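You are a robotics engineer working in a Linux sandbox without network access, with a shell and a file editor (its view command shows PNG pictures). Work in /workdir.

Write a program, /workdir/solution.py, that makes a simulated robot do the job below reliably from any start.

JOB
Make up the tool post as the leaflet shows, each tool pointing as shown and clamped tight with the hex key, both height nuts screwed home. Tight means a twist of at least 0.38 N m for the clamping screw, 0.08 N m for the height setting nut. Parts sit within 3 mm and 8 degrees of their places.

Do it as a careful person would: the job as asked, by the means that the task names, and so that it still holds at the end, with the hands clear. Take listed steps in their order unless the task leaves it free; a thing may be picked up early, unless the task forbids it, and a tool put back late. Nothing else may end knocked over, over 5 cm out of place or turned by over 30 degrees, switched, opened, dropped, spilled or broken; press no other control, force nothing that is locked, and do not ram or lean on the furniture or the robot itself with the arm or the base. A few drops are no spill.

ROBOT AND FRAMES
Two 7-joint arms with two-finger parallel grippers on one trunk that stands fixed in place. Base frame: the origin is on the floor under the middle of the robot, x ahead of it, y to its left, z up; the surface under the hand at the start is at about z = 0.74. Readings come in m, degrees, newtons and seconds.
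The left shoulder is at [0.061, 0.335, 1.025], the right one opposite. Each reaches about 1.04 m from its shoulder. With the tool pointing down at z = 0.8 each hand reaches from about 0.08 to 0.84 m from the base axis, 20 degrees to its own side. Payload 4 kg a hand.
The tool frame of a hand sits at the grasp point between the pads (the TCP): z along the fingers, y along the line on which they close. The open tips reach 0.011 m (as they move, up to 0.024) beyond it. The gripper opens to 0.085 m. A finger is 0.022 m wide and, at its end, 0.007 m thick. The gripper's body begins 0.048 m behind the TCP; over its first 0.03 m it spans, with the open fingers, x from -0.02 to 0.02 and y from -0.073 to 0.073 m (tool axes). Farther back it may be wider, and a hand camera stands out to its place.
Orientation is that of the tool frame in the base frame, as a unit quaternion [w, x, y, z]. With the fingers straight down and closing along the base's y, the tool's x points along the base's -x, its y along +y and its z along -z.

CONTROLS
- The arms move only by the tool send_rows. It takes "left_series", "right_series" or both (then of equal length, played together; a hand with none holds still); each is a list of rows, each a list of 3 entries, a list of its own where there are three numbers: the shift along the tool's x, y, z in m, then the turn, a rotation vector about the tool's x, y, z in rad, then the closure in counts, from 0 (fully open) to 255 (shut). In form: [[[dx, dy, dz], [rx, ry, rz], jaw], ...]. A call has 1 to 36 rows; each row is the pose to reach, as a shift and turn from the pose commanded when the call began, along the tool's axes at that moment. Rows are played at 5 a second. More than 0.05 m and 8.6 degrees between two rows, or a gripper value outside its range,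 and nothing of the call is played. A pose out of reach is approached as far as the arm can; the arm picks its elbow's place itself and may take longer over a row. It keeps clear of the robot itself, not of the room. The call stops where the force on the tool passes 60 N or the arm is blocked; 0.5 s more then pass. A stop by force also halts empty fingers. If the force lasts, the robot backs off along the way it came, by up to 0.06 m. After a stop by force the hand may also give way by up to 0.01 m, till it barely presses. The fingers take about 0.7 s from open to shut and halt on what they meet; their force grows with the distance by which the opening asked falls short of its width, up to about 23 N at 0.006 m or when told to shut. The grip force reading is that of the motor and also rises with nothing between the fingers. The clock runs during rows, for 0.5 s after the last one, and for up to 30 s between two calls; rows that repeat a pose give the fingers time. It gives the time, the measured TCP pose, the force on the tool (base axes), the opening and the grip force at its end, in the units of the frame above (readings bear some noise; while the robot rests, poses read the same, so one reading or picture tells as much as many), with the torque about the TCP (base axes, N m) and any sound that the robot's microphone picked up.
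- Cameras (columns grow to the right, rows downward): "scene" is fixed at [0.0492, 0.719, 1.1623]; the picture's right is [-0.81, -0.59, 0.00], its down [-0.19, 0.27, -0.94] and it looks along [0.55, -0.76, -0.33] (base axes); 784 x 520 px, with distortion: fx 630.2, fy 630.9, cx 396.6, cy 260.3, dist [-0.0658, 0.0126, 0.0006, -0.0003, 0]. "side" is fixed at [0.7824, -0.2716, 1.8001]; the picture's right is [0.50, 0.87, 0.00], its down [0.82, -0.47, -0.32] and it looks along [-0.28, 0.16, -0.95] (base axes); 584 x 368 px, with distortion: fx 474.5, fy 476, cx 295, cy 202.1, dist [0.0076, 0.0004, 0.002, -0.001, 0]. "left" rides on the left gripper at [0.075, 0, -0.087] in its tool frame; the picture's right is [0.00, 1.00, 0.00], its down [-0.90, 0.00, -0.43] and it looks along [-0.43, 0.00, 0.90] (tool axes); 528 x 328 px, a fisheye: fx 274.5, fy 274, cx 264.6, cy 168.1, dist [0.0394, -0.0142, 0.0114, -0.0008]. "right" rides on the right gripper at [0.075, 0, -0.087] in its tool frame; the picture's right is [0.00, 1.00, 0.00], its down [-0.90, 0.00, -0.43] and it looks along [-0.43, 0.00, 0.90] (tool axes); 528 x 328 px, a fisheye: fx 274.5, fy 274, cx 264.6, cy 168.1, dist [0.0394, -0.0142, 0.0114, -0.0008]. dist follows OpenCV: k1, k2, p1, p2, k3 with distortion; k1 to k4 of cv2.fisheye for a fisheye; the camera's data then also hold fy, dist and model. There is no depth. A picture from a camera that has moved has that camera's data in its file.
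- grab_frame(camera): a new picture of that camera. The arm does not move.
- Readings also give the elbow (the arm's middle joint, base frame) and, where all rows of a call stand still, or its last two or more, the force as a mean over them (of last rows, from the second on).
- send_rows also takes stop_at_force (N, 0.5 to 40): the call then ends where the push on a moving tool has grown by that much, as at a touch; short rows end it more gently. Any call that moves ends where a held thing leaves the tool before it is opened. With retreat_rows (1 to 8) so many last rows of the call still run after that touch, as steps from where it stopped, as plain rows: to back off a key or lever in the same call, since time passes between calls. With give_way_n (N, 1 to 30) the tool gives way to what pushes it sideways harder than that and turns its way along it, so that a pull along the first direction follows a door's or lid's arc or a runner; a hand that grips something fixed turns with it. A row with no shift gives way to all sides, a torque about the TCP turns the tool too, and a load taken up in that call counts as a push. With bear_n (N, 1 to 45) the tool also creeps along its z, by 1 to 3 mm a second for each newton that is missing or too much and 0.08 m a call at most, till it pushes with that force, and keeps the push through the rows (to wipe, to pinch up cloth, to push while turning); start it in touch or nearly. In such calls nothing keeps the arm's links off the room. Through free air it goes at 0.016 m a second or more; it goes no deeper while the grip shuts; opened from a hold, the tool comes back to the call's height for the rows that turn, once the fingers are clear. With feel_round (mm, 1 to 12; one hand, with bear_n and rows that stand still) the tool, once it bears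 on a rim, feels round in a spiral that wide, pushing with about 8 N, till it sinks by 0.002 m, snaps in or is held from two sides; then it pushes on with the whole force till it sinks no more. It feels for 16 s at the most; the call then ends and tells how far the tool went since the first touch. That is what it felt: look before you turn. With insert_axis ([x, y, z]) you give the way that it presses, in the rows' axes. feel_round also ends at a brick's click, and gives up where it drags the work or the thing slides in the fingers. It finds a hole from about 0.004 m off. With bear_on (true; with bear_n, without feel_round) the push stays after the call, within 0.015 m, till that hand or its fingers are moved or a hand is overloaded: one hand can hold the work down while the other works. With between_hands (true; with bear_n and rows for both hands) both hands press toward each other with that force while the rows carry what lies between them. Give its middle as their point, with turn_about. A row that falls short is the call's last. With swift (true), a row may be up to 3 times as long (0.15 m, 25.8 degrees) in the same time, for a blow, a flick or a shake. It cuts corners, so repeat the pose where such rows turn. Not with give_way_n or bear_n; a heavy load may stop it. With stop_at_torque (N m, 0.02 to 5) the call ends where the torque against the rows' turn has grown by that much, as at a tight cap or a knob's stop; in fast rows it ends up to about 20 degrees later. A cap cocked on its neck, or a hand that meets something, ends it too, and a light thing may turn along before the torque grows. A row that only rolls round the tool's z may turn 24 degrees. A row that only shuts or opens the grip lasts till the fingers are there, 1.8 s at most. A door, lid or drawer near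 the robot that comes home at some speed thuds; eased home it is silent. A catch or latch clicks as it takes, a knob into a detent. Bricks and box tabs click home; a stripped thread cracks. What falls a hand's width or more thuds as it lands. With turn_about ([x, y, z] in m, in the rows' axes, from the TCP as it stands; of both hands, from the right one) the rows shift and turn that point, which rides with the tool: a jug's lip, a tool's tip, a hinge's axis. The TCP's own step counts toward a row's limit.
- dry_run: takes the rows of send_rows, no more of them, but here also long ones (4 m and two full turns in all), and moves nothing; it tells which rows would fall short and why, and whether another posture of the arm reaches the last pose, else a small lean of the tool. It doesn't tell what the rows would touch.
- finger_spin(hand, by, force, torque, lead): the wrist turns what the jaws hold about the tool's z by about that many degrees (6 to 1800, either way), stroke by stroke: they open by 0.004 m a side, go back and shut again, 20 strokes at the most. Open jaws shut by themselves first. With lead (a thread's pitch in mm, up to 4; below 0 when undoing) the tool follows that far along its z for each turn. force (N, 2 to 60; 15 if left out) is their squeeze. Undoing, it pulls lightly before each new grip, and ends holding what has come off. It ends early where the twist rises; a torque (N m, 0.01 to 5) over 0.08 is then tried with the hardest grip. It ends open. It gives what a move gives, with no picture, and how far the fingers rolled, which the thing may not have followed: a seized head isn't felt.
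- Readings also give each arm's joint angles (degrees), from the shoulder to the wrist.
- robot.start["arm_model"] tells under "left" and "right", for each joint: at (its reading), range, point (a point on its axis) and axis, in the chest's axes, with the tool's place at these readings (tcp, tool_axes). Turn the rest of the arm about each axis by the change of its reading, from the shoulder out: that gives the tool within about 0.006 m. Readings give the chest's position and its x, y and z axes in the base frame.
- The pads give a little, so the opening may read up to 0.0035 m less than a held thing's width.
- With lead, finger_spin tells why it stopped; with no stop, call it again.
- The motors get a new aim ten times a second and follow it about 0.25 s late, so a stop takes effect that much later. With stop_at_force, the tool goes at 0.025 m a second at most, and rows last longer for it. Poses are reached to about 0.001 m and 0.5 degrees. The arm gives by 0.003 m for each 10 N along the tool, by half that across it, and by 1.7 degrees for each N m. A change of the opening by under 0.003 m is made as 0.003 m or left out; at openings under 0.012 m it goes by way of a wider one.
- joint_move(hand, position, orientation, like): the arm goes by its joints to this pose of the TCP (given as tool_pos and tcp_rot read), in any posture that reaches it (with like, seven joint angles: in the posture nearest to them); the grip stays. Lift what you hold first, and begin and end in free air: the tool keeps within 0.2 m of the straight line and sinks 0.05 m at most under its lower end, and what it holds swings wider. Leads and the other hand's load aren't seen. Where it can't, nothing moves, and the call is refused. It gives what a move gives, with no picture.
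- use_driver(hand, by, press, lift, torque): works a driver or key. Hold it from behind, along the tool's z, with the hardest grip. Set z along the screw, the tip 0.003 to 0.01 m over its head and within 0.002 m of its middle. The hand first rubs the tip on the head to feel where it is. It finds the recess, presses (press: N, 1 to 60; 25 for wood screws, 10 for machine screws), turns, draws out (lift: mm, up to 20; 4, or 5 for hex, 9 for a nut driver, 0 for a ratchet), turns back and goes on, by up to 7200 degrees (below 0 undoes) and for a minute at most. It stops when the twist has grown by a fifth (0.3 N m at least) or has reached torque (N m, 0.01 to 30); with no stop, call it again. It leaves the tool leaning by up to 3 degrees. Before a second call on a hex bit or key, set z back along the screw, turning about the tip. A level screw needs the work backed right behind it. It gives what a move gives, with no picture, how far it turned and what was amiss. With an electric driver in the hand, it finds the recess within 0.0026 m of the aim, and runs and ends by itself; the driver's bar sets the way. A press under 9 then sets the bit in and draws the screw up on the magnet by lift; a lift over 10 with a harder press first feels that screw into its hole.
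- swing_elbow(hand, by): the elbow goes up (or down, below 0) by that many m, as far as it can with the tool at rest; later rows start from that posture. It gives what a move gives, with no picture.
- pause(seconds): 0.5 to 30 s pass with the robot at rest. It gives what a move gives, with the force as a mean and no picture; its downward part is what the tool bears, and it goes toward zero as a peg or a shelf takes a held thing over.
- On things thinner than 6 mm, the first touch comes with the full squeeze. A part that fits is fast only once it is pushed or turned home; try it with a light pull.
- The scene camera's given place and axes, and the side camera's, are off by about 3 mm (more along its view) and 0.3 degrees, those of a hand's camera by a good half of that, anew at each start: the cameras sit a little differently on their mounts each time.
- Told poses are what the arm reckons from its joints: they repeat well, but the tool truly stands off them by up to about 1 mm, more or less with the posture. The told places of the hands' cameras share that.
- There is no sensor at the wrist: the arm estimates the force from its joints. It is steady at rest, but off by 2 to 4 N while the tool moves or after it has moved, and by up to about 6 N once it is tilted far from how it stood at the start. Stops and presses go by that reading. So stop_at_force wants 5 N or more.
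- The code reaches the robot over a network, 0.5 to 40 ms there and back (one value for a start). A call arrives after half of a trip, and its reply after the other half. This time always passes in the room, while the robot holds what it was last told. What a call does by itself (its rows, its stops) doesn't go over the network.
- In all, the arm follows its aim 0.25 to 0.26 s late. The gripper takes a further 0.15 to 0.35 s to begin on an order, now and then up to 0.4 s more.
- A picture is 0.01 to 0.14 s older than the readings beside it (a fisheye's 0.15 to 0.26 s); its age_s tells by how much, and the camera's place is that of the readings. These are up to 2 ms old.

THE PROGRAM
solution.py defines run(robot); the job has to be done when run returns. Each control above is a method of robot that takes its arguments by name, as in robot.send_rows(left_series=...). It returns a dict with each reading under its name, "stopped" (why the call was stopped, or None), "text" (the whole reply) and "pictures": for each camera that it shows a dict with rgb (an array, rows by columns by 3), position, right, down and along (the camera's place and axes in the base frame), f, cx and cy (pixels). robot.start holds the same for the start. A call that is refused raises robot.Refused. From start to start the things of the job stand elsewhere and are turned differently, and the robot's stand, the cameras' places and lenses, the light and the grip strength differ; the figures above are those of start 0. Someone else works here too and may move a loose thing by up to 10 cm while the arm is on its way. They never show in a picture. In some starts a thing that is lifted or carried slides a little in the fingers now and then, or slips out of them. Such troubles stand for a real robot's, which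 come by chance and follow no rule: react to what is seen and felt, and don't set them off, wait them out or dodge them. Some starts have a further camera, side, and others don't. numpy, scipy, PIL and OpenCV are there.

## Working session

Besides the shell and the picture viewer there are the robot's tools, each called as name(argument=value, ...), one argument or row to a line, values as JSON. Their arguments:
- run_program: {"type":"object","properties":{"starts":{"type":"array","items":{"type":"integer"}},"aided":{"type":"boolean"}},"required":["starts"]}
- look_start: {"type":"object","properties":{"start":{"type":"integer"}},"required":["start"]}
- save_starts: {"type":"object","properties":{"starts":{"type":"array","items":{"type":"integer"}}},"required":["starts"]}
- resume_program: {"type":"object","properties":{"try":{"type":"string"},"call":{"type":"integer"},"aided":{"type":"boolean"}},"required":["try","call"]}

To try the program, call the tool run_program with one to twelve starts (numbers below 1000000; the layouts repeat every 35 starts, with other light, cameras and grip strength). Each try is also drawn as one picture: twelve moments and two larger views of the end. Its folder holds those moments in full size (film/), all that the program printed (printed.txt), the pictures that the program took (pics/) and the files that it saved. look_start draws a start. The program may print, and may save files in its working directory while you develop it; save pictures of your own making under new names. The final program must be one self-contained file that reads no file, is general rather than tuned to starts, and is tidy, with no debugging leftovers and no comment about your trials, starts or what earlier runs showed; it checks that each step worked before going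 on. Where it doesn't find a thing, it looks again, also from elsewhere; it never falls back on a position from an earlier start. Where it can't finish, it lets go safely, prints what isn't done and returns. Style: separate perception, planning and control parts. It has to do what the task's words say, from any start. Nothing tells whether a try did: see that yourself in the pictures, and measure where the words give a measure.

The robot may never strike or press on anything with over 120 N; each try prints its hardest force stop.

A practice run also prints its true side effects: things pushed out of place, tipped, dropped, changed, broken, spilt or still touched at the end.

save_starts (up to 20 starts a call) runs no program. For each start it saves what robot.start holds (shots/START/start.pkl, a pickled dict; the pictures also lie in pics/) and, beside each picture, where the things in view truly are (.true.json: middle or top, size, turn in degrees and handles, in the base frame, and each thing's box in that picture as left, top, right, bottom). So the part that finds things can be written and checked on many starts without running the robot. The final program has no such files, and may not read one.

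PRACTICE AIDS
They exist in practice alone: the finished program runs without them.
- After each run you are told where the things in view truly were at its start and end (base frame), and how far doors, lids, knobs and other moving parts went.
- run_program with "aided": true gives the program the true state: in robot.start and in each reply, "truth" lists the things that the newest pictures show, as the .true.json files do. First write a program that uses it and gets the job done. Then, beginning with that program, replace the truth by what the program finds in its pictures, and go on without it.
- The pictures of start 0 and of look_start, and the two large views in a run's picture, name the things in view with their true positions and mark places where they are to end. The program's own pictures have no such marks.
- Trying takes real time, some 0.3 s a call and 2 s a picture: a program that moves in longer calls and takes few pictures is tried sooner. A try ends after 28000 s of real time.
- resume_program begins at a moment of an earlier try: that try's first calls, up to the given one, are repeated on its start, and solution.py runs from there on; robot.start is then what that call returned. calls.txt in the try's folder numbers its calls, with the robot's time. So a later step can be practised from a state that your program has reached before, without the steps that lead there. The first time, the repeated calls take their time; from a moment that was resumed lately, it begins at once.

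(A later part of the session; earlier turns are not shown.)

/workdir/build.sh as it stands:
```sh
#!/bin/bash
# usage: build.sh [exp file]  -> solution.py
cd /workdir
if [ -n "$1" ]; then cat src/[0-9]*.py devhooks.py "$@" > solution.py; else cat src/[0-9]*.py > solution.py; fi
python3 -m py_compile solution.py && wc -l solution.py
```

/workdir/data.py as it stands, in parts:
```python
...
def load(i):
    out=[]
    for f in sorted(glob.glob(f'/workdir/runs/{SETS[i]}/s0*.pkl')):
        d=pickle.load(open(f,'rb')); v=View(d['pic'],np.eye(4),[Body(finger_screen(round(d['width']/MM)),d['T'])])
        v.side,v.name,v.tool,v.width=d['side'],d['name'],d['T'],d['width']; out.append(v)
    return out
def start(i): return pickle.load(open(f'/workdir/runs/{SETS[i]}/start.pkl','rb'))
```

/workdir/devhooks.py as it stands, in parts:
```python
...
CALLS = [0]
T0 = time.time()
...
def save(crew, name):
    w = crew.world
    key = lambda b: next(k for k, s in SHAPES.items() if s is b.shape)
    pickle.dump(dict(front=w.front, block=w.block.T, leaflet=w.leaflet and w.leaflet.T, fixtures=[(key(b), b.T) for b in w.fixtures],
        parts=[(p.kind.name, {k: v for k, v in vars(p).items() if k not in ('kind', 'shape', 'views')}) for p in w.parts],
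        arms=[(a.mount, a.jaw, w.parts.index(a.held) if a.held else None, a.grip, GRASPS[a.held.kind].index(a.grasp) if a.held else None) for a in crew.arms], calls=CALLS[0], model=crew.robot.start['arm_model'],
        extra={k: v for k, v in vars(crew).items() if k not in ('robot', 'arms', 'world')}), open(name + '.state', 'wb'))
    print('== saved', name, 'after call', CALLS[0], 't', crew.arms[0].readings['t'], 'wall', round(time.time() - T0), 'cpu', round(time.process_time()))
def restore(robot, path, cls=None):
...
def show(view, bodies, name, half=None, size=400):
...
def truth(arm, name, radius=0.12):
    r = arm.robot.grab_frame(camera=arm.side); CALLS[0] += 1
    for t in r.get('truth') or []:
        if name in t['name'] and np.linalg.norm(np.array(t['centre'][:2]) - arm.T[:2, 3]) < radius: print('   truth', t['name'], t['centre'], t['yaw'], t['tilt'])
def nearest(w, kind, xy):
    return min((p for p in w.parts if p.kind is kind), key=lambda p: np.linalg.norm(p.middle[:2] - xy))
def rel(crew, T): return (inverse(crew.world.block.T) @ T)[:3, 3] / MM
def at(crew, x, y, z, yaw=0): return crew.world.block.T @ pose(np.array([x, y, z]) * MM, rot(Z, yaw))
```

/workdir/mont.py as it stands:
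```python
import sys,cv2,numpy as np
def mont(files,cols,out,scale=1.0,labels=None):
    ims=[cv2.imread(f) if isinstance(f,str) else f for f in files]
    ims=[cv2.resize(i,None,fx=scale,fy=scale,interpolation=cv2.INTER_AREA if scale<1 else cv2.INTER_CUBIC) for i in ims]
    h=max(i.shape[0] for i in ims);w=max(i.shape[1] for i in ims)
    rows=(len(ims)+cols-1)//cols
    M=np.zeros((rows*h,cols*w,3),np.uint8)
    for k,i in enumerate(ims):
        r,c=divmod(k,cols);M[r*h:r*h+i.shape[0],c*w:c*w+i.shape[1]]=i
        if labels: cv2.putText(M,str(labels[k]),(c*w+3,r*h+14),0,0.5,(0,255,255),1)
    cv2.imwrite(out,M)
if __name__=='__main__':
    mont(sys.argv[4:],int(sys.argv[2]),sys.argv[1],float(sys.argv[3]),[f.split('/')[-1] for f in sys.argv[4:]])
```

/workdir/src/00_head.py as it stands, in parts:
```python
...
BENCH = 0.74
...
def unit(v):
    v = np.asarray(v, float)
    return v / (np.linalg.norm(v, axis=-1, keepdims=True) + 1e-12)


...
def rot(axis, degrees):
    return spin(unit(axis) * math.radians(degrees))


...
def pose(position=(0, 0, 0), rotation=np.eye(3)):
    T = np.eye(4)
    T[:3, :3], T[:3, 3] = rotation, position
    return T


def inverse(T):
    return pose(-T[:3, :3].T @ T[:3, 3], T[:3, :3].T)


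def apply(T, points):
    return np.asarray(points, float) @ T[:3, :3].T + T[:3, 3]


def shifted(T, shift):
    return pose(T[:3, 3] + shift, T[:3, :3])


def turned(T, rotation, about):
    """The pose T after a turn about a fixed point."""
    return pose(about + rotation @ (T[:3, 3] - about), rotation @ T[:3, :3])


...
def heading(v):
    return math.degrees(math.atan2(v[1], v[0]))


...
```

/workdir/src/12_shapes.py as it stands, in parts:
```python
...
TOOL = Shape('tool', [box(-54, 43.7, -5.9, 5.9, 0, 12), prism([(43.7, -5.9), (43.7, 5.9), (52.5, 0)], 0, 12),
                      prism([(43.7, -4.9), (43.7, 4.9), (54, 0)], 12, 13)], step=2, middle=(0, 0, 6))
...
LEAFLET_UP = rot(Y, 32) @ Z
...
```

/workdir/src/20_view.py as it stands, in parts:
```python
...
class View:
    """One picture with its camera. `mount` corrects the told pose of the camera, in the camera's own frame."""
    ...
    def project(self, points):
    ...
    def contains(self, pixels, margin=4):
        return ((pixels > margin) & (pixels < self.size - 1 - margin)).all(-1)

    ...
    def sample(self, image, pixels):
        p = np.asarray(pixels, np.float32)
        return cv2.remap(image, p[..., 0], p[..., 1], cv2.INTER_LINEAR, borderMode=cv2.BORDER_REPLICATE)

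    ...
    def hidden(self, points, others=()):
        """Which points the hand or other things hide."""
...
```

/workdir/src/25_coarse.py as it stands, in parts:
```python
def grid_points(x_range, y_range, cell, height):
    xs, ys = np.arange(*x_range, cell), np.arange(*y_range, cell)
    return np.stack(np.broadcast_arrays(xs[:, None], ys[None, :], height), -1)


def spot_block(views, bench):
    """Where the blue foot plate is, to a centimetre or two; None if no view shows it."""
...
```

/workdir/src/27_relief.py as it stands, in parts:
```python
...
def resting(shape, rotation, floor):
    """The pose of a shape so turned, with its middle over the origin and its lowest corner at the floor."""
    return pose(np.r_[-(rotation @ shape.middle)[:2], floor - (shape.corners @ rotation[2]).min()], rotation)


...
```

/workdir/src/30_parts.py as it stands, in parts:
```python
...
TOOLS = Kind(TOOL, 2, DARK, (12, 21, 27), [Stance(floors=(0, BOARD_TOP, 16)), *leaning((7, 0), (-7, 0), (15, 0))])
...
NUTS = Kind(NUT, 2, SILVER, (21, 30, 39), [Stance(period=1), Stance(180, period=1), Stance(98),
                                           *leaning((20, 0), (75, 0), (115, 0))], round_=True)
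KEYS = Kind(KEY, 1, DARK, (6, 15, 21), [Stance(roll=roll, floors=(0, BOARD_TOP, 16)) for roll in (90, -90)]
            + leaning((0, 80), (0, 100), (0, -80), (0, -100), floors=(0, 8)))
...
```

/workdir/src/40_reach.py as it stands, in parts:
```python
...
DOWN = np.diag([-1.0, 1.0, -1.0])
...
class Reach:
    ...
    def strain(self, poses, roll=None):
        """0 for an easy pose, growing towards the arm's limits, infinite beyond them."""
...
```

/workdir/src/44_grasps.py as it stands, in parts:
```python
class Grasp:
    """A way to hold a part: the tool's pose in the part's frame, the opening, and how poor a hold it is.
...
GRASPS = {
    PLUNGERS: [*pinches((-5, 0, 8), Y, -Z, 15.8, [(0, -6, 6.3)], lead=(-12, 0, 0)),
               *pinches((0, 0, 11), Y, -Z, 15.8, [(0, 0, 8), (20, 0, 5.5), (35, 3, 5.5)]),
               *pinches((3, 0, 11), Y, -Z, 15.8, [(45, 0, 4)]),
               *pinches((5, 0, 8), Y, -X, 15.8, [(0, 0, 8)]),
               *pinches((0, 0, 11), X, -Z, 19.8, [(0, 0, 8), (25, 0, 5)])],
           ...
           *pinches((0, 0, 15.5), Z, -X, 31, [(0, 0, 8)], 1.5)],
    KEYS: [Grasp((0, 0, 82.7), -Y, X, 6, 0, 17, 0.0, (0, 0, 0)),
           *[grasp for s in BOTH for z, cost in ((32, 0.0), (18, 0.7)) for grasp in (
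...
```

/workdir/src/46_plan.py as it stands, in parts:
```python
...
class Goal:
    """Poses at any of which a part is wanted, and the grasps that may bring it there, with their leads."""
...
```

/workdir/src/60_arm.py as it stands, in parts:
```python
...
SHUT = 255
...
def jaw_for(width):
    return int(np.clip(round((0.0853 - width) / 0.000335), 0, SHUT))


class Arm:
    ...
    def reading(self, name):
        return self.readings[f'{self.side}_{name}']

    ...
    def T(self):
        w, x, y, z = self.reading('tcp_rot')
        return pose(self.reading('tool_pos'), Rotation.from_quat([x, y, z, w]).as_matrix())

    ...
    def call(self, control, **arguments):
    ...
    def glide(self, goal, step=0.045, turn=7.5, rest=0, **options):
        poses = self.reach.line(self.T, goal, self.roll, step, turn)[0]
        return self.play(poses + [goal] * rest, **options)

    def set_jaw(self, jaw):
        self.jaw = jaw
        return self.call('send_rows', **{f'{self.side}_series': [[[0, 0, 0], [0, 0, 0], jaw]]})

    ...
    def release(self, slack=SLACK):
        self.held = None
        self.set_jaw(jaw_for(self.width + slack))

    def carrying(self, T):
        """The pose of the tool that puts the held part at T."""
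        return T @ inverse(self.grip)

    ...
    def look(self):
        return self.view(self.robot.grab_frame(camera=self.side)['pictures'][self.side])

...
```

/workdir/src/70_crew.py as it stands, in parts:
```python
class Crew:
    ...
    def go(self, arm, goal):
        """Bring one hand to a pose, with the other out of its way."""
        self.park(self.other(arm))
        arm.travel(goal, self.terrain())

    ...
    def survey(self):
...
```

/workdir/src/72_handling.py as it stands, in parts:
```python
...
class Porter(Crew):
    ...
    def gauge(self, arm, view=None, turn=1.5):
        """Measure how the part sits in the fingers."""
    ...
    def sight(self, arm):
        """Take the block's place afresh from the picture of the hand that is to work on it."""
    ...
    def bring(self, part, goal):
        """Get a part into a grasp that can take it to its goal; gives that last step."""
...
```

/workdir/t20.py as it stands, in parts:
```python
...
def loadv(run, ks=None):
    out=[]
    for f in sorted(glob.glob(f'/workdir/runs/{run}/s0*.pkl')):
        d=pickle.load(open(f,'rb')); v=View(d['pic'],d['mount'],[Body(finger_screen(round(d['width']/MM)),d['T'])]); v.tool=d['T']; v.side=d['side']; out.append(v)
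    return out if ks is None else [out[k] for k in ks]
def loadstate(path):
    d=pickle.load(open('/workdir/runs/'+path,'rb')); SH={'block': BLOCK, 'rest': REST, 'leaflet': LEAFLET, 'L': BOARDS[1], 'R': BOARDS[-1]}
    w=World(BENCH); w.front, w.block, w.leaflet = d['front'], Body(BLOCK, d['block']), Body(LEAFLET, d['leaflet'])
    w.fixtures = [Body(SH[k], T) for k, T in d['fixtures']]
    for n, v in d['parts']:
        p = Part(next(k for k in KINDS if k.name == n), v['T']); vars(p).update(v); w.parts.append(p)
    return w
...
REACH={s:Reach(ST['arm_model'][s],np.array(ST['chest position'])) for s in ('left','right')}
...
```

resume_program(
  try="026_start0",
  call=420,
  aided=true,
)

```text
start 0: the program ran to its end; ended at 849 s after 24 calls; force stops 0; side effects: post key is still touched; picture: runs/027_start0/film.png
truly, at the start (base frame, m): locking plunger middle [0.632, -0.467, 0.748], turned -72.0 degrees; cam spindle middle [0.452, -0.312, 0.762], turned 132.0 degrees; spare tool holder middle [0.464, -0.202, 0.773], turned 150.0 degrees; spare turning tool middle [0.689, -0.305, 0.755], turned 101.0 degrees; locking plunger middle [0.728, 0.095, 0.748], turned -130.0 degrees; cam spindle middle [0.58, 0.175, 0.773], turned -90.0 degrees; spare tool holder middle [0.521, 0.354, 0.768], turned 85.0 degrees; spare turning tool middle [0.676, 0.309, 0.755], turned 155.0 degrees; clamping screw middle [0.582, -0.258, 0.765], turned -89.0 degrees; clamping screw middle [0.595, -0.309, 0.754], turned 133.0 degrees; height setting nut middle [0.485, -0.386, 0.755], turned 1.0 degrees; clamping screw middle [0.58, 0.23, 0.765], turned -90.0 degrees; clamping screw middle [0.612, 0.281, 0.754], turned -158.0 degrees; height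 setting nut middle [0.645, 0.1, 0.755], turned 53.0 degrees; large hex key middle [0.482, -0.057, 0.759], turned -95.0 degrees; second holder board middle [0.605, 0.225, 0.759], turned -90.0 degrees
truly, at the end (base frame, m): cam spindle middle [0.655, -0.041, 0.81], turned 121.0 degrees; spare tool holder middle [0.654, -0.079, 0.798], turned -90.0 degrees; spare turning tool middle [0.647, -0.086, 0.786], turned -91.0 degrees; cam spindle middle [0.655, 0.002, 0.81], turned -118.0 degrees; spare tool holder middle [0.655, 0.04, 0.798], turned 90.0 degrees; spare turning tool middle [0.638, 0.063, 0.76], turned 93.0 degrees; clamping screw middle [0.628, -0.088, 0.806], turned -69.0 degrees; clamping screw middle [0.595, -0.309, 0.754], turned 133.0 degrees; height setting nut middle [0.485, -0.386, 0.755], turned 1.0 degrees; clamping screw middle [0.58, 0.23, 0.765], turned -90.0 degrees; clamping screw middle [0.612, 0.281, 0.754], turned -158.0 degrees; height setting nut middle [0.645, 0.1, 0.755], turned 53.0 degrees; large hex key middle [0.614, -0.128, 0.87], turned 70.0 degrees; tool post block middle [0.655, -0.02, 0.781], turned -90.0 degrees; hex key rest middle [0.482, -0.057, 0.748], turned -95.0 degrees; first holder board middle [0.607, -0.253, 0.759], turned -89.0 degrees
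above tip [-25.28 -67.73  81.6 ] yaw 81.2 F [0.2 0.7 0.5] tq -0.03 w 0.006  760.8
  # 422 778.3 send_rows ['the right tool went since the first touch: [-0.001, -0.001, -0.0046]']
felt tip [-26.75 -69.84  72.78] yaw 81.4 F [ 0.3 -1.4  6.2] tq -0.12 w 0.006 [(-69.0, 0, 0.806), (82.0, 90, 0.833)] 778.3
   426 gauge [-0.38  0.58  0.33] [ 0.44 -1.47  0.25] 0.56 
tip in tool [ 7.03  0.36 42.72] [-0.05 -0.01  1.  ]
above tip [-26.5  -68.44  81.05] yaw 74.9 F [ 0.3 -0.5  1. ] tq -0.03 w 0.006  783.4
  # 428 800.5 send_rows ['the right tool went since the first touch: [-0.0008, -0.0025, -0.0047]', 'stopped in row 10 (right hand): it sank and bears again, or is held from two sides']
felt tip [-26.79 -70.25  71.6 ] yaw 77.7 F [2.9 1.  2.5] tq -0.08 w 0.006 [(-69.0, 0, 0.806), (79.0, 92, 0.831)] 800.5
   432 gauge [0.02 0.11 0.13] [-0.14 -1.1  -0.66] 0.56 
tip in tool [ 6.38  0.16 43.52] [-0.07 -0.01  1.  ]
above tip [-26.31 -68.77  82.27] yaw 86.7 F [-0.4  0.4  1.1] tq -0.00 w 0.006  805.5
  # 434 823.5 send_rows ['the right tool went since the first touch: [0.0003, -0.0017, 0.0]']
felt tip [-24.86 -69.6   75.59] yaw 87.8 F [1.  0.5 5.1] tq -0.12 w 0.006 [(-69.0, 0, 0.806), (88.0, 91, 0.835)] 823.5
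   438 gauge [ 0.11 -0.08  0.35] [ 0.11 -0.84  0.4 ] 0.6 
tip in tool [ 5.98  0.25 44.37] [-0.08 -0.01  1.  ]
above tip [-26.54 -67.81  81.77] yaw 69.4 F [-0.6  0.1  1. ] tq 0.01 w 0.006  828.5
  # 440 846.4 send_rows ['the right tool went since the first touch: [0.001, -0.0015, 0.0]']
felt tip [-24.85 -68.83  74.65] yaw 69.7 F [0.8 1.7 3.4] tq -0.08 w 0.006 [(-69.0, 0, 0.806), (70.0, 91, 0.834)] 846.4
   444 gauge [ 0.32 -0.06  0.33] [ 0.09 -1.07  0.09] 0.61 
tip in tool [ 5.63  0.19 45.33] [-0.1  -0.02  1.  ]
```

```bash
cd /workdir; cat > e7.py <<'E'

def run(robot):
    GRASPS[KEYS].insert(1, GRASPS[KEYS][0])
    crew = restore(robot, 'runs/023_start0/driven.state', Porter); w = crew.world; L, R = crew.arms
    arm = R; key = arm.held
    axis = apply(key.T, [0.0327, 0, 0.0917])
    def st(n, tr=True):
        tq = arm.reading('moment')[2] + np.cross(arm.T[:3, 3] - axis, arm.force)[2]
        s = ''
        if tr:
            r = robot.grab_frame(camera='right'); CALLS[0] += 1
            s = [(t['yaw'], t['tilt'], t['centre'][2]) for t in r['truth'] if ('screw' in t['name'] or 'key' in t['name'] or 'block' in t['name'] or 'holder' in t['name']) and np.linalg.norm(np.array(t['centre'][:2]) - axis[:2]) < 0.08]
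        print(n, 'tcp', rel(crew, arm.T), 'yaw %.1f' % heading(arm.T[:3, 0]), 'F', arm.force, 'Mz', arm.reading('moment')[2], 'tq %.2f' % tq, 'w', arm.width, arm.reading('grasp_force'), s)
        return tq
    st('start')
    arm.glide(turned(arm.T, rot(Z, 4), axis), turn=2, rest=2); st('eased')
    arm.release(0.007); st('open'); show(arm.look(), [key], 'open', half=100)
    along = unit((key.T[:3, 2]) * [1, 1, 0]); T0 = arm.T
    arm.glide(shifted(T0, -0.03 * along), step=0.01, rest=2); st('slid'); show(arm.look(), [key], 'slid', half=100)
    arm.set_jaw(SHUT); st('shut'); T1 = arm.T
    for k in range(1, 13):
        arm.glide(turned(T1, rot(Z, -3 * k), axis), turn=1.5, rest=2)
        if abs(st('tight')) > 1.4: break
    arm.glide(turned(arm.T, rot(Z, 8), axis), turn=2, rest=2); st('eased')
E
./build.sh e7.py
```

```text
1838 solution.py
```

resume_program(
  try="023_start0",
  call=428,
  aided=true,
)

```text
start 0: the program ran to its end; ended at 847 s after 37 calls; force stops 0; side effects: post key is still touched; picture: runs/028_start0/film.png
truly, at the start (base frame, m): locking plunger middle [0.632, -0.467, 0.748], turned -72.0 degrees; cam spindle middle [0.452, -0.312, 0.762], turned 132.0 degrees; spare tool holder middle [0.464, -0.202, 0.773], turned 150.0 degrees; spare turning tool middle [0.689, -0.305, 0.755], turned 101.0 degrees; locking plunger middle [0.728, 0.095, 0.748], turned -130.0 degrees; cam spindle middle [0.58, 0.175, 0.773], turned -90.0 degrees; spare tool holder middle [0.521, 0.354, 0.768], turned 85.0 degrees; spare turning tool middle [0.676, 0.309, 0.755], turned 155.0 degrees; clamping screw middle [0.582, -0.258, 0.765], turned -89.0 degrees; clamping screw middle [0.595, -0.309, 0.754], turned 133.0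 degrees; height setting nut middle [0.485, -0.386, 0.755], turned 1.0 degrees; clamping screw middle [0.58, 0.23, 0.765], turned -90.0 degrees; clamping screw middle [0.612, 0.281, 0.754], turned -158.0 degrees; height setting nut middle [0.645, 0.1, 0.755], turned 53.0 degrees; large hex key middle [0.482, -0.057, 0.759], turned -95.0 degrees; second holder board middle [0.605, 0.225, 0.759], turned -90.0 degrees
truly, at the end (base frame, m): cam spindle middle [0.656, -0.031, 0.81], turned 116.0 degrees; spare tool holder middle [0.653, -0.07, 0.798], turned -95.0 degrees; spare turning tool middle [0.645, -0.076, 0.787], turned -96.0 degrees; cam spindle middle [0.659, 0.011, 0.81], turned -122.0 degrees; spare tool holder middle [0.662, 0.049, 0.798], turned 86.0 degrees; spare turning tool middle [0.646, 0.074, 0.76], turned 89.0 degrees; clamping screw middle [0.626, -0.076, 0.806], turned -96.0 degrees; clamping screw middle [0.595, -0.309, 0.754], turned 133.0 degrees; height setting nut middle [0.485, -0.386, 0.755], turned 1.0 degrees; clamping screw middle [0.58, 0.23, 0.765], turned -90.0 degrees; clamping screw middle [0.612, 0.281, 0.754], turned -158.0 degrees; height setting nut middle [0.645, 0.1, 0.755], turned 53.0 degrees; large hex key middle [0.583, -0.066, 0.833], turned -13.0 degrees; tool post block middle [0.657, -0.01, 0.781], turned -94.0 degrees; hex key rest middle [0.482, -0.057, 0.748], turned -95.0 degrees; first holder board middle [0.607, -0.253, 0.759], turned -89.0 degrees
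(-90.0, 0, 0.781)]
slid tcp [-58.19 -75.1  122.61] yaw 12.1 F [1.1 0.3 0.8] Mz -0.2 tq -0.20 w 0.0127 0.0 [(-91.0, 0, 0.798), (-73.0, 0, 0.806), (17.0, 91, 0.831), (-90.0, 0, 0.781)]
shut tcp [-57.29 -75.41 123.11] yaw 12.3 F [2.8 0.5 2.6] Mz -0.2 tq -0.20 w 0.006 21.9 [(-91.0, 0, 0.798), (-73.0, 0, 0.806), (13.0, 89, 0.832), (-90.0, 0, 0.781)]
tight tcp [-57.38 -74.61 123.21] yaw 9.7 F [ 4.1 -0.9  2.5] Mz 0.0 tq 0.05 w 0.006 21.7 [(-91.0, 0, 0.798), (-75.0, 0, 0.806), (11.0, 89, 0.832), (-90.0, 0, 0.781)]
tight tcp [-57.88 -72.6  123.51] yaw 6.2 F [ 4.4 -1.8  2.2] Mz 0.21 tq 0.28 w 0.0065 21.6 [(-91.0, 0, 0.798), (-78.0, 0, 0.806), (7.0, 89, 0.832), (-90.0, 0, 0.781)]
tight tcp [-57.57 -71.31 123.41] yaw 3.4 F [ 2.9 -2.   4.8] Mz 0.43 tq 0.50 w 0.0065 22.0 [(-91.0, 0, 0.798), (-80.0, 0, 0.806), (5.0, 89, 0.833), (-90.0, 0, 0.781)]
tight tcp [-57.47 -69.31 123.61] yaw 0.3 F [ 4.1 -2.5  3.5] Mz 0.33 tq 0.41 w 0.0065 22.5 [(-91.0, 0, 0.798), (-82.0, 0, 0.806), (2.0, 90, 0.833), (-90.0, 0, 0.781)]
tight tcp [-57.56 -68.21 123.61] yaw -2.7 F [ 3.2 -3.4  5.6] Mz 0.31 tq 0.41 w 0.0067 21.6 [(-91.0, 0, 0.798), (-84.0, 0, 0.806), (0.0, 90, 0.833), (-90.0, 0, 0.781)]
tight tcp [-57.56 -66.21 123.41] yaw -6.0 F [ 3.6 -4.3  4.1] Mz 0.47 tq 0.60 w 0.0073 22.1 [(-91.0, 0, 0.798), (-87.0, 0, 0.806), (-3.0, 91, 0.833), (-90.0, 0, 0.781)]
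tight tcp [-57.35 -65.01 123.41] yaw -8.3 F [ 3.2 -5.9  5.1] Mz 0.18 tq 0.35 w 0.0073 22.4 [(-91.0, 0, 0.798), (-89.0, 0, 0.806), (-5.0, 91, 0.833), (-90.0, 0, 0.781)]
tight tcp [-57.45 -63.51 123.01] yaw -12.1 F [ 2.4 -7.4  6.2] Mz 0.35 tq 0.57 w 0.0075 22.9 [(-91.0, 0, 0.798), (-92.0, 0, 0.806), (-8.0, 91, 0.833), (-90.0, 0, 0.781)]
tight tcp [-57.45 -63.11 123.01] yaw -15.1 F [  0.6 -11.7   7.5] Mz 0.4 tq 0.76 w 0.0085 22.2 [(-91.0, 0, 0.798), (-92.0, 1, 0.806), (-8.0, 91, 0.833), (-90.0, 0, 0.781)]
tight tcp [-56.95 -62.71 123.21] yaw -17.5 F [ -3.6 -15.7   9.8] Mz 0.32 tq 0.82 w 0.0092 22.8 [(-91.0, 0, 0.798), (-92.0, 1, 0.806), (-8.0, 91, 0.833), (-90.0, 0, 0.781)]
tight tcp [-56.84 -62.01 122.91] yaw -20.9 F [ -5.1 -22.8  11.3] Mz 0.52 tq 1.25 w 0.0107 22.9 [(-91.0, 1, 0.798), (-92.0, 1, 0.807), (-9.0, 92, 0.833), (-90.0, 0, 0.781)]
tight tcp [-58.3  -48.7  122.51] yaw -23.4 F [ -7.1 -14.8   8.5] Mz 0.36 tq 0.97 w 0.01 22.2 [(-95.0, 1, 0.798), (-96.0, 1, 0.807), (-13.0, 91, 0.833)]
eased tcp [-58.61 -49.5  121.91] yaw -15.4 F [-1.8 -8.9  4.4] Mz 0.43 tq 0.75 w 0.0067 22.3 [(-95.0, 0, 0.798), (-96.0, 0, 0.806), (-13.0, 91, 0.833)]
```

```bash
cd /workdir; head -4 runs/028_start0/printed.txt | cut -c1-200; python3 mont.py v/a.png 3 1 runs/028_start0/o0*.png
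```

```text
start tcp [-28.27 -68.6  122.  ] yaw 8.3 F [ 2.8  1.7 -0.4] Mz 0.12 tq 0.12 w 0.0065 22.8 [(-91.0, 0, 0.798), (-73.0, 0, 0.806), (11.0, 91, 0.833), (-90.0, 0, 0.781)]
eased tcp [-28.57 -68.7  122.  ] yaw 12.1 F [2.6 1.5 0. ] Mz -0.15 tq -0.15 w 0.006 21.7 [(-91.0, 0, 0.798), (-73.0, 0, 0.806), (13.0, 91, 0.833), (-90.0, 0, 0.781)]
open tcp [-29.17 -68.89 121.8 ] yaw 12.1 F [-0.1  0.1  0.4] Mz -0.17 tq -0.17 w 0.0127 0.1 [(-91.0, 0, 0.798), (-73.0, 0, 0.806), (17.0, 91, 0.831), (-90.0, 0, 0.781)]
slid tcp [-58.19 -75.1  122.61] yaw 12.1 F [1.1 0.3 0.8] Mz -0.2 tq -0.20 w 0.0127 0.0 [(-91.0, 0, 0.798), (-73.0, 0, 0.806), (17.0, 91, 0.831), (-90.0, 0, 0.781)]
```

View /workdir/v/a.png

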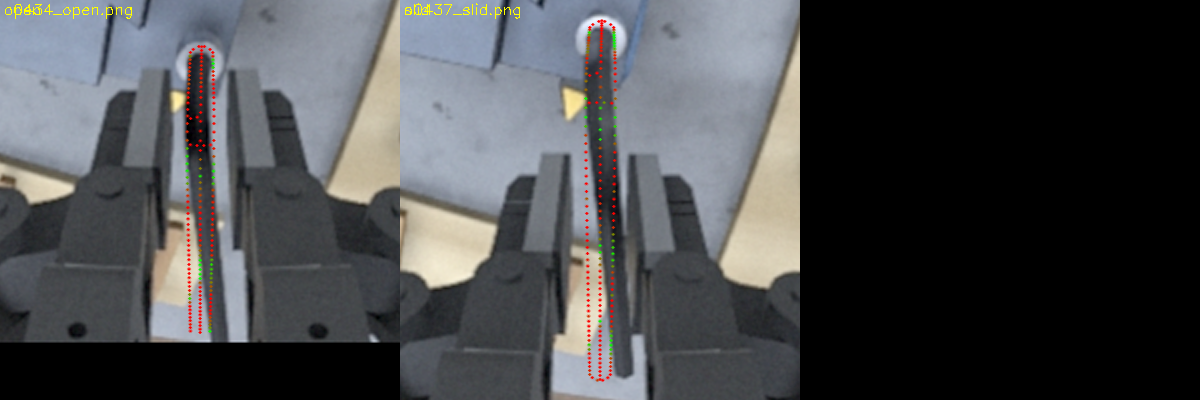

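```bash
cd /workdir; python3 - <<'E'
p='src/44_grasps.py'; s=open(p).read()
s=s.replace("KEYS: [Grasp((0, 0, 82.7), -Y, X, 6, 0, 17, 0.0, (0, 0, 0)),","KEYS: [Grasp((0, 0, 91.7), -Y, X, 6, 0, 15, 0.0, (0, 0, 0)),")
open(p,'w').write(s)
E
cat > e7.py <<'E'

def run(robot):
    crew = restore(robot, 'runs/021_start0/spun.state', Porter); w = crew.world; L, R = crew.arms; CALLS[0] = 381
    screw = R.held; R.held = None; R.jaw = jaw_for(0.02)
    nearest(w, TOOLS, (0.66, 0.05)).T = shifted(resting(TOOL, rot(Z, 183), BENCH + 0.014), [0.638, 0.063, 0])
    screw.T = at(crew, -26, -68.5, 52)
    nut = nearest(w, NUTS, (0.485, -0.386))
    _, arm, grasp, T = crew.bring(nut, Goal(NUTS, [at(crew, 0, -56, 80, a) for a in range(0, 360, 30)]))
    yaw = heading((inverse(w.block.T) @ T)[:3, 0])
    P = lambda z: arm.carrying(at(crew, 0, -56, z, yaw))
    crew.go(arm, P(100))
    crew.gauge(arm, crew.sight(arm))
    arm.glide(P(88), step=0.01, rest=2); truth(arm, 'height'); truth(arm, 'tool holder', 0.03)
    save(crew, 'nutup')
    arm.glide(P(74), step=0.002, stop_at_force=6); print('touch', rel(crew, nut.T), arm.force); truth(arm, 'height')
    arm.held = None
    for k in range(5):
        r = arm.call('finger_spin', hand=arm.side, by=720, lead=1.25, torque=0.16)
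        print('spun', rel(crew, arm.T @ arm.grip), arm.force, arm.width, arm.roll); truth(arm, 'height'); truth(arm, 'tool holder', 0.03)
        if r['stopped']: break
    arm.glide(shifted(arm.T, 0.04 * Z), step=0.01, rest=2); nut.T = at(crew, 0, -56, 76)
    crew.sight(arm); truth(arm, 'height')
E
./build.sh e7.py
```

```text
1836 solution.py
```

resume_program(
  try="024_start0",
  call=381,
  aided=true,
)

```text
start 0: the program ran to its end; ended at 901 s after 36 calls; force stops 0; side effects: none; picture: runs/029_start0/film.png
truly, at the start (base frame, m): locking plunger middle [0.632, -0.467, 0.748], turned -72.0 degrees; cam spindle middle [0.452, -0.312, 0.762], turned 132.0 degrees; spare tool holder middle [0.464, -0.202, 0.773], turned 150.0 degrees; spare turning tool middle [0.689, -0.305, 0.755], turned 101.0 degrees; locking plunger middle [0.728, 0.095, 0.748], turned -130.0 degrees; cam spindle middle [0.58, 0.175, 0.773], turned -90.0 degrees; spare tool holder middle [0.521, 0.354, 0.768], turned 85.0 degrees; spare turning tool middle [0.676, 0.309, 0.755], turned 155.0 degrees; clamping screw middle [0.582, -0.258, 0.765], turned -89.0 degrees; clamping screw middle [0.595, -0.309, 0.754], turned 133.0 degrees; height setting nut middle [0.485, -0.386, 0.755], turned 1.0 degrees; clamping screw middle [0.58, 0.23, 0.765], turned -90.0 degrees; clamping screw middle [0.612, 0.281, 0.754], turned -158.0 degrees; height setting nut middle [0.645, 0.1, 0.755], turned 53.0 degrees; large hex key middle [0.482, -0.057, 0.759], turned -95.0 degrees; second holder board middle [0.605, 0.225, 0.759], turned -90.0 degrees
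truly, at the end (base frame, m): cam spindle middle [0.655, -0.041, 0.81], turned 121.0 degrees; spare tool holder middle [0.655, -0.079, 0.798], turned -90.0 degrees; spare turning tool middle [0.648, -0.086, 0.786], turned -90.0 degrees; cam spindle middle [0.655, 0.001, 0.81], turned -118.0 degrees; spare tool holder middle [0.655, 0.04, 0.798], turned 90.0 degrees; spare turning tool middle [0.638, 0.063, 0.76], turned 93.0 degrees; clamping screw middle [0.629, -0.088, 0.806], turned -69.0 degrees; clamping screw middle [0.595, -0.309, 0.754], turned 133.0 degrees; height setting nut middle [0.655, -0.075, 0.832], turned 88.0 degrees; clamping screw middle [0.58, 0.23, 0.765], turned -90.0 degrees; clamping screw middle [0.612, 0.281, 0.754], turned -158.0 degrees; height setting nut middle [0.645, 0.1, 0.755], turned 53.0 degrees; tool post block middle [0.655, -0.02, 0.781], turned -90.0 degrees; large hex key middle [0.482, -0.057, 0.759], turned -95.0 degrees; hex key rest middle [0.482, -0.057, 0.748], turned -95.0 degrees; tool post leaflet middle [0.862, 0.017, 0.873], turned -89.0 degrees
   381 plan nut 0.21 pick r g0 tilt0 | place r g0 tilt0
   388 plan nut 0.23 pick r g1 tilt0 | place r g1 tilt0
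   392 hover [ 0.06  0.04 -0.01] 0.78 0.75 
   394 took 22.0 21.8 
   396 gauge [-0.38  0.17 -0.11] [-0.46  0.12  0.  ] 0.67 
   396 plan nut 0.01 place r g1 tilt0
   400 block [-0.19 -0.04 -0.  ] 0.69 
   400 gauge [ 0.03  0.08 -0.06] [ 0.58 -1.91 -0.  ] 0.54 
   truth height setting nut [0.655, -0.076, 0.843] 90.0 2
   truth spare tool holder [0.655, -0.079, 0.798] -90.0 0
== saved nutup after call 403 t 725.1 wall 86 cpu 5
  # 404 727.0 send_rows ['stopped in row 6 (right hand): the force on the tool changed by as much as was asked']
touch [  0.29 -55.52  83.75] [ 0.1 -0.6  0.3]
   truth height setting nut [0.655, -0.075, 0.839] 87.0 0
  # 406 775.4 finger_spin ['fingers rolled: 720.0', 'strokes: 5']
spun [  1.51 -56.35  82.13] [1.  0.  0.6] 0.0328 158.5
   truth height setting nut [0.655, -0.076, 0.837] 75.0 0
   truth spare tool holder [0.655, -0.08, 0.798] -90.0 0
  # 409 833.6 finger_spin ['fingers rolled: 720.0', 'strokes: 5']
spun [  1.56 -55.34  79.82] [1.6 0.7 0.2] 0.032 159.3
   truth height setting nut [0.655, -0.076, 0.834] 75.0 0
   truth spare tool holder [0.655, -0.08, 0.798] -90.0 0
  # 412 899.0 finger_spin ['fingers rolled: 695.0', 'strokes: 6', 'stopped: the twist at the wrist rose to the torque asked for']
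spun [  0.58 -55.1   77.5 ] [ 0.2 -0.2  0.4] 0.032 107.6
   truth height setting nut [0.655, -0.076, 0.832] 87.0 0
   truth spare tool holder [0.655, -0.08, 0.798] -91.0 0
  # 415 900.5 send_rows ['stopped in row 5 (right hand): the held thing left the tool']
   416 block [ 0.04 -0.47  0.  ] 0.66 
   truth height setting nut [0.655, -0.075, 0.832] 88.0 0
```

```bash
cd /workdir; cat > t22.py <<'E'
exec(open('/workdir/t20.py').read())
w=loadstate('026_start0/keyup.state')
v=loadv('026_start0')[-3]
top=apply(w.block.T,[0,0,0.09])
pts=top+grid_points((-0.025,0.025),(-0.045,0.045),0.000125,0)
a=v.sample(v.rgb,v.project(pts))[::-1,::-1,::-1]
# leaflet panel
best=None
for run in ('010_start0','007_start21','008_start1','008_start2','009_start1','009_start2','008_start13'):
    try: ww=loadstate(run+'/survey.state')
    except Exception as e: continue
    c=apply(ww.leaflet.T,0.05*LEAFLET_UP-0.105*Y)
    for v in loadv(run):
        if v.contains(v.project(c),30) and not v.hidden(c[None],[ww.block]).any():
            n=ww.leaflet.T[:3,:3]@np.cross(LEAFLET_UP,Y); q=abs(unit(v.eye-c)@n)/np.linalg.norm(v.eye-c)
            if best is None or q>best[0]: best=(q,v,ww)
q,v,ww=best; print(q)
g=grid_points((0.0,0.1),(-0.19,-0.03),0.00025,0)
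pts=apply(ww.leaflet.T,g[...,:1]*LEAFLET_UP+g[...,1:2]*Y)
b=v.sample(v.rgb,v.project(pts))[::-1,::-1,::-1]
cv2.imwrite('v/a.png',np.hstack([a[:400],b[:400]]))
E
python3 t22.py; ls start0/pics v | head -60; grep -o '"name": "cam spindle"[^}]*' shots/0/pics/*scene*.true.json | head
```

```text
3.7989877885823327
start0/pics:
000_left.json
000_left.png
000_right.json
000_right.png
000_scene.json
000_scene.png
000_side.json
000_side.png

v:
a.png
b.png
o1.txt
o2.txt
s1.png
s13.png
s18.png
s19.png
s2.png
s21.png
s32.png
s34.png
s7.png
scene1.pkl
scene13.pkl
scene18.pkl
scene19.pkl
scene2.pkl
scene21.pkl
scene32.pkl
scene34.pkl
scene7.pkl
"name": "cam spindle", "centre": [0.452, -0.312, 0.762], "size": [0.022, 0.022, 0.044], "yaw": 132.0, "tilt": 0, "foot_top_z": [0.74, 0.784], "box": [543, 263, 556, 288]
"name": "cam spindle", "centre": [0.58, 0.175, 0.773], "size": [0.022, 0.022, 0.044], "yaw": -90.0, "tilt": 0, "foot_top_z": [0.751, 0.795], "box": [305, 335, 321, 352]
```

View /workdir/v/a.png

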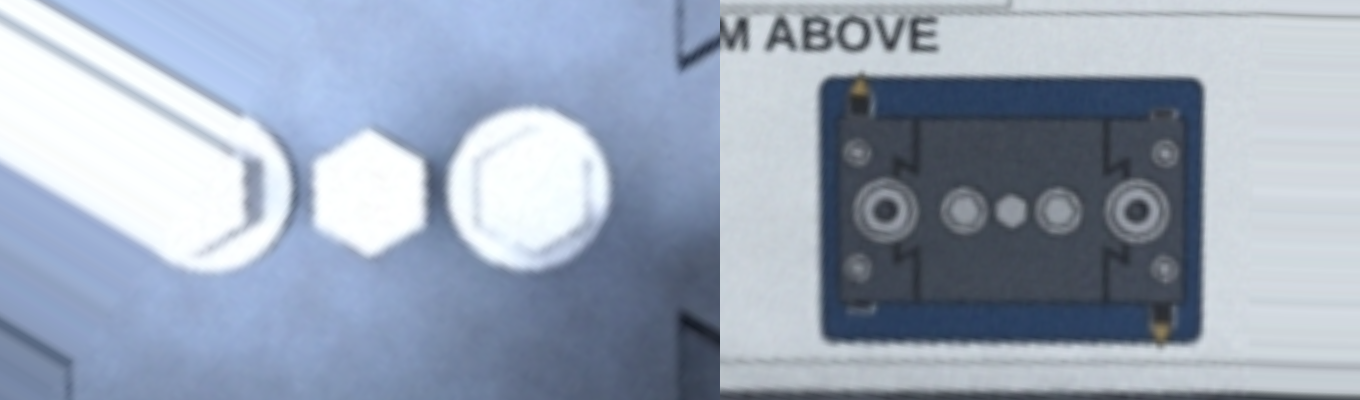

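```bash
cd /workdir; python3 - <<'E'
import cv2,numpy as np
a=cv2.imread('v/a.png')[170:255,925:1100].astype(np.float32)
a=cv2.resize(a,None,fx=5,fy=5,interpolation=cv2.INTER_CUBIC)
a=a+1.5*(a-cv2.GaussianBlur(a,(0,0),12))
cv2.imwrite('v/b.png',((a-50)*1.8).clip(0,255).astype(np.uint8))
E
```

```text
(no output)
```

View /workdir/v/b.png

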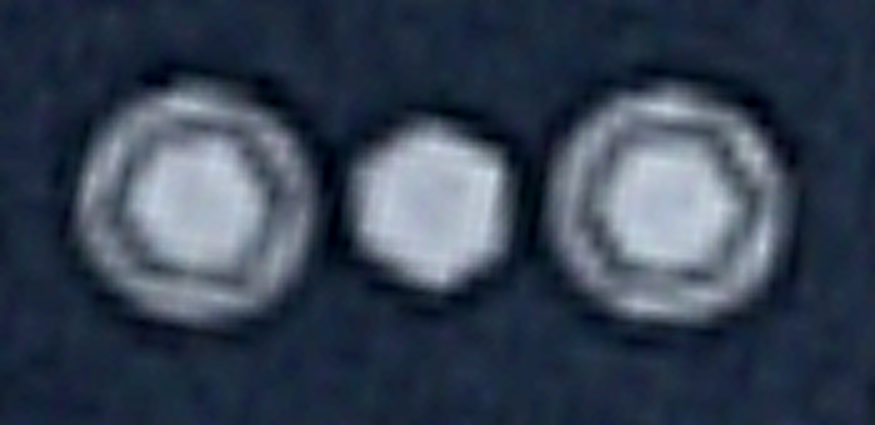

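```bash
cd /workdir; cat > t23.py <<'E'
exec(open('/workdir/t20.py').read())
import json
def things(k):
    out={}
    for f in glob.glob(f'/workdir/shots/{k}/pics/*.true.json'):
        d=json.load(open(f)); d=d['things'] if isinstance(d,dict) and 'things' in d else d
        for t in d: out[(t['name'],tuple(t['centre']))]=t
    return list(out.values())
if __name__=='__main__':
  for z in (0.80,0.84,0.86,0.89):
    xs=np.arange(0.6,0.8,0.002); L=REACH['left']
    print(z,[ (round(float(xs[np.isfinite(L.strain([pose([x,y,z],rot(Z,150)@DOWN) for x in xs]))].max()),3)) for y in (-0.1,-0.05,0,0.05,0.1,0.15)])
  for k in range(35):
    T=things(k); b=next((t for t in T if 'block' in t['name']),None); r=next((t for t in T if 'key rest' in t['name']),None)
    if not b: print(k,'no block'); continue
    c=np.array(b['centre']); near=[(t['name'].split()[-1],np.round((np.array(t['centre'])-c)[:2]*1000).astype(int).tolist(),t['yaw']) for t in T if t is not b and -0.26<t['centre'][0]-c[0]<0 and abs(t['centre'][1]-c[1])<0.15]
    print(k,b['centre'][:2],b['yaw'],near if c[0]>0.66 else '')
E
python3 t23.py
```

```text
0.8 [0.636, 0.67, 0.7, 0.724, 0.742, 0.758]
0.84 [0.628, 0.664, 0.692, 0.716, 0.736, 0.752]
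0.86 [0.624, 0.66, 0.688, 0.712, 0.732, 0.748]
0.89 [0.616, 0.652, 0.68, 0.706, 0.726, 0.74]
0 no block
1 no block
2 no block
3 no block
4 no block
5 [0.605, 0.03] -90.0 
6 no block
7 no block
8 no block
9 no block
10 no block
11 no block
12 no block
13 no block
14 no block
15 no block
16 no block
17 no block
18 no block
19 no block
20 no block
21 no block
22 no block
23 no block
24 no block
25 no block
26 no block
27 no block
28 no block
29 [0.655, -0.02] -90.0 
30 no block
31 no block
32 no block
33 no block
34 no block
```

```bash
cd /workdir; cat > t24.py <<'E'
__name__='x'
exec(open('/workdir/t23.py').read())
for k in range(35):
    T=things(k); S=pickle.load(open(f'/workdir/shots/{k}/start.pkl','rb'))
    c=spot_block([View(p) for p in S['pictures'].values()],BENCH)+0.012*X
    bs=[t['centre'][:2] for t in T if 'board' in t['name']]
    near=[(t['name'].split()[-1],np.round((np.array(t['centre'])-c)[:2]*1000).astype(int).tolist(),t['yaw']) for t in T if -0.26<t['centre'][0]-c[0]<0 and abs(t['centre'][1]-c[1])<0.15]
    print(k,np.round(c[:2],3),bs,near if c[0]>0.675 else '')
E
python3 t24.py
```

```text
0 [ 0.651 -0.01 ] [[0.605, 0.225]] 
1 [ 0.659 -0.001] [] 
2 [0.648 0.021] [[0.602, 0.261]] 
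3 [0.662 0.088] [[0.606, -0.162], [0.605, 0.325]] 
4 [0.658 0.022] [[0.605, 0.275]] 
5 [0.611 0.021] [[0.555, 0.275]] 
6 [ 0.709 -0.007] [[0.649, -0.256]] [('nut', [-98, -55], -175.0), ('key', [-188, -14], -64.0)]
7 [ 0.594 -0.124] [[0.555, -0.365], [0.555, 0.125]] 
8 [0.693 0.054] [[0.655, -0.215]] [('tool', [-123, -128], -120.0), ('holder', [-139, 106], -74.0), ('key', [-186, -12], -105.0)]
9 [ 0.702 -0.121] [[0.656, 0.12]] [('spindle', [-223, -141], -8.0), ('tool', [-87, -129], -167.0), ('plunger', [-128, 132], -60.0), ('key', [-189, -39], -110.0)]
10 [0.69  0.056] [] [('plunger', [-3, 96], -160.0), ('tool', [-202, 114], -20.0), ('key', [-160, -33], -64.0), ('rest', [-160, -33], -64.0)]
11 [0.654 0.019] [[0.605, -0.215]] 
12 [0.655 0.036] [[0.605, -0.215]] 
13 [0.655 0.038] [[0.605, 0.275]] 
14 [ 0.714 -0.002] [[0.655, 0.225]] [('key', [-187, -16], -66.0)]
15 [0.609 0.042] [[0.555, 0.275], [0.555, -0.215]] 
16 [ 0.697 -0.008] [[0.646, 0.276]] [('tool', [-202, -53], 13.0), ('plunger', [-87, 64], 19.0), ('tool', [-141, 140], 109.0), ('key', [-158, 1], -84.0)]
17 [0.753 0.023] [] [('plunger', [-124, 120], 146.0), ('spindle', [-88, -76], -2.0), ('tool', [-219, 137], 44.0), ('key', [-167, -4], -90.0), ('rest', [-167, -4], -90.0)]
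18 [0.698 0.05 ] [] [('spindle', [-201, -113], -99.0), ('tool', [-142, 111], 89.0), ('key', [-171, 14], -95.0), ('rest', [-171, 14], -95.0)]
19 [0.747 0.081] [] [('plunger', [-208, -103], -7.0), ('spindle', [-97, -136], 68.0), ('holder', [-181, 103], -84.0), ('key', [-167, -1], -90.0), ('rest', [-167, -1], -90.0)]
20 [ 0.653 -0.109] [] 
21 [0.76  0.085] [[0.705, -0.165]] [('holder', [-59, -139], 95.0), ('key', [-175, 39], -79.0)]
22 [ 0.731 -0.032] [[0.705, -0.265]] [('plunger', [-80, -107], 172.0), ('plunger', [-156, -111], 93.0), ('nut', [-74, 82], 69.0), ('key', [-155, 28], -87.0)]
23 [0.693 0.047] [[0.655, 0.275]] [('plunger', [-106, -103], -77.0), ('plunger', [-34, 105], -87.0), ('nut', [-85, 107], -77.0), ('key', [-145, 1], -57.0)]
24 [0.658 0.022] [[0.605, 0.275]] 
25 [ 0.665 -0.123] [[0.605, -0.365]] 
26 [ 0.657 -0.057] [[0.605, -0.315]] 
27 [0.696 0.088] [] [('plunger', [-86, 11], 27.0), ('tool', [-163, 94], 118.0), ('key', [-166, -8], -90.0), ('rest', [-166, -8], -90.0)]
28 [ 0.754 -0.113] [] [('spindle', [-69, 113], 23.0), ('holder', [-164, -125], -86.0), ('key', [-167, 18], -73.0), ('rest', [-167, 18], -73.0)]
29 [ 0.644 -0.009] [[0.605, 0.225]] 
30 [ 0.601 -0.008] [[0.57, -0.263]] 
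31 [ 0.642 -0.081] [[0.605, -0.315]] 
32 [ 0.614 -0.072] [[0.555, 0.175]] 
33 [0.694 0.045] [[0.655, -0.215]] [('plunger', [-175, -142], 66.0), ('plunger', [-35, 98], -100.0), ('holder', [-85, 30], 0.0), ('tool', [-163, 132], 153.0), ('key', [-158, 4], -92.0)]
34 [ 0.712 -0.058] [[0.655, -0.315]] [('plunger', [-103, -79], 135.0), ('key', [-202, -3], -96.0)]
```

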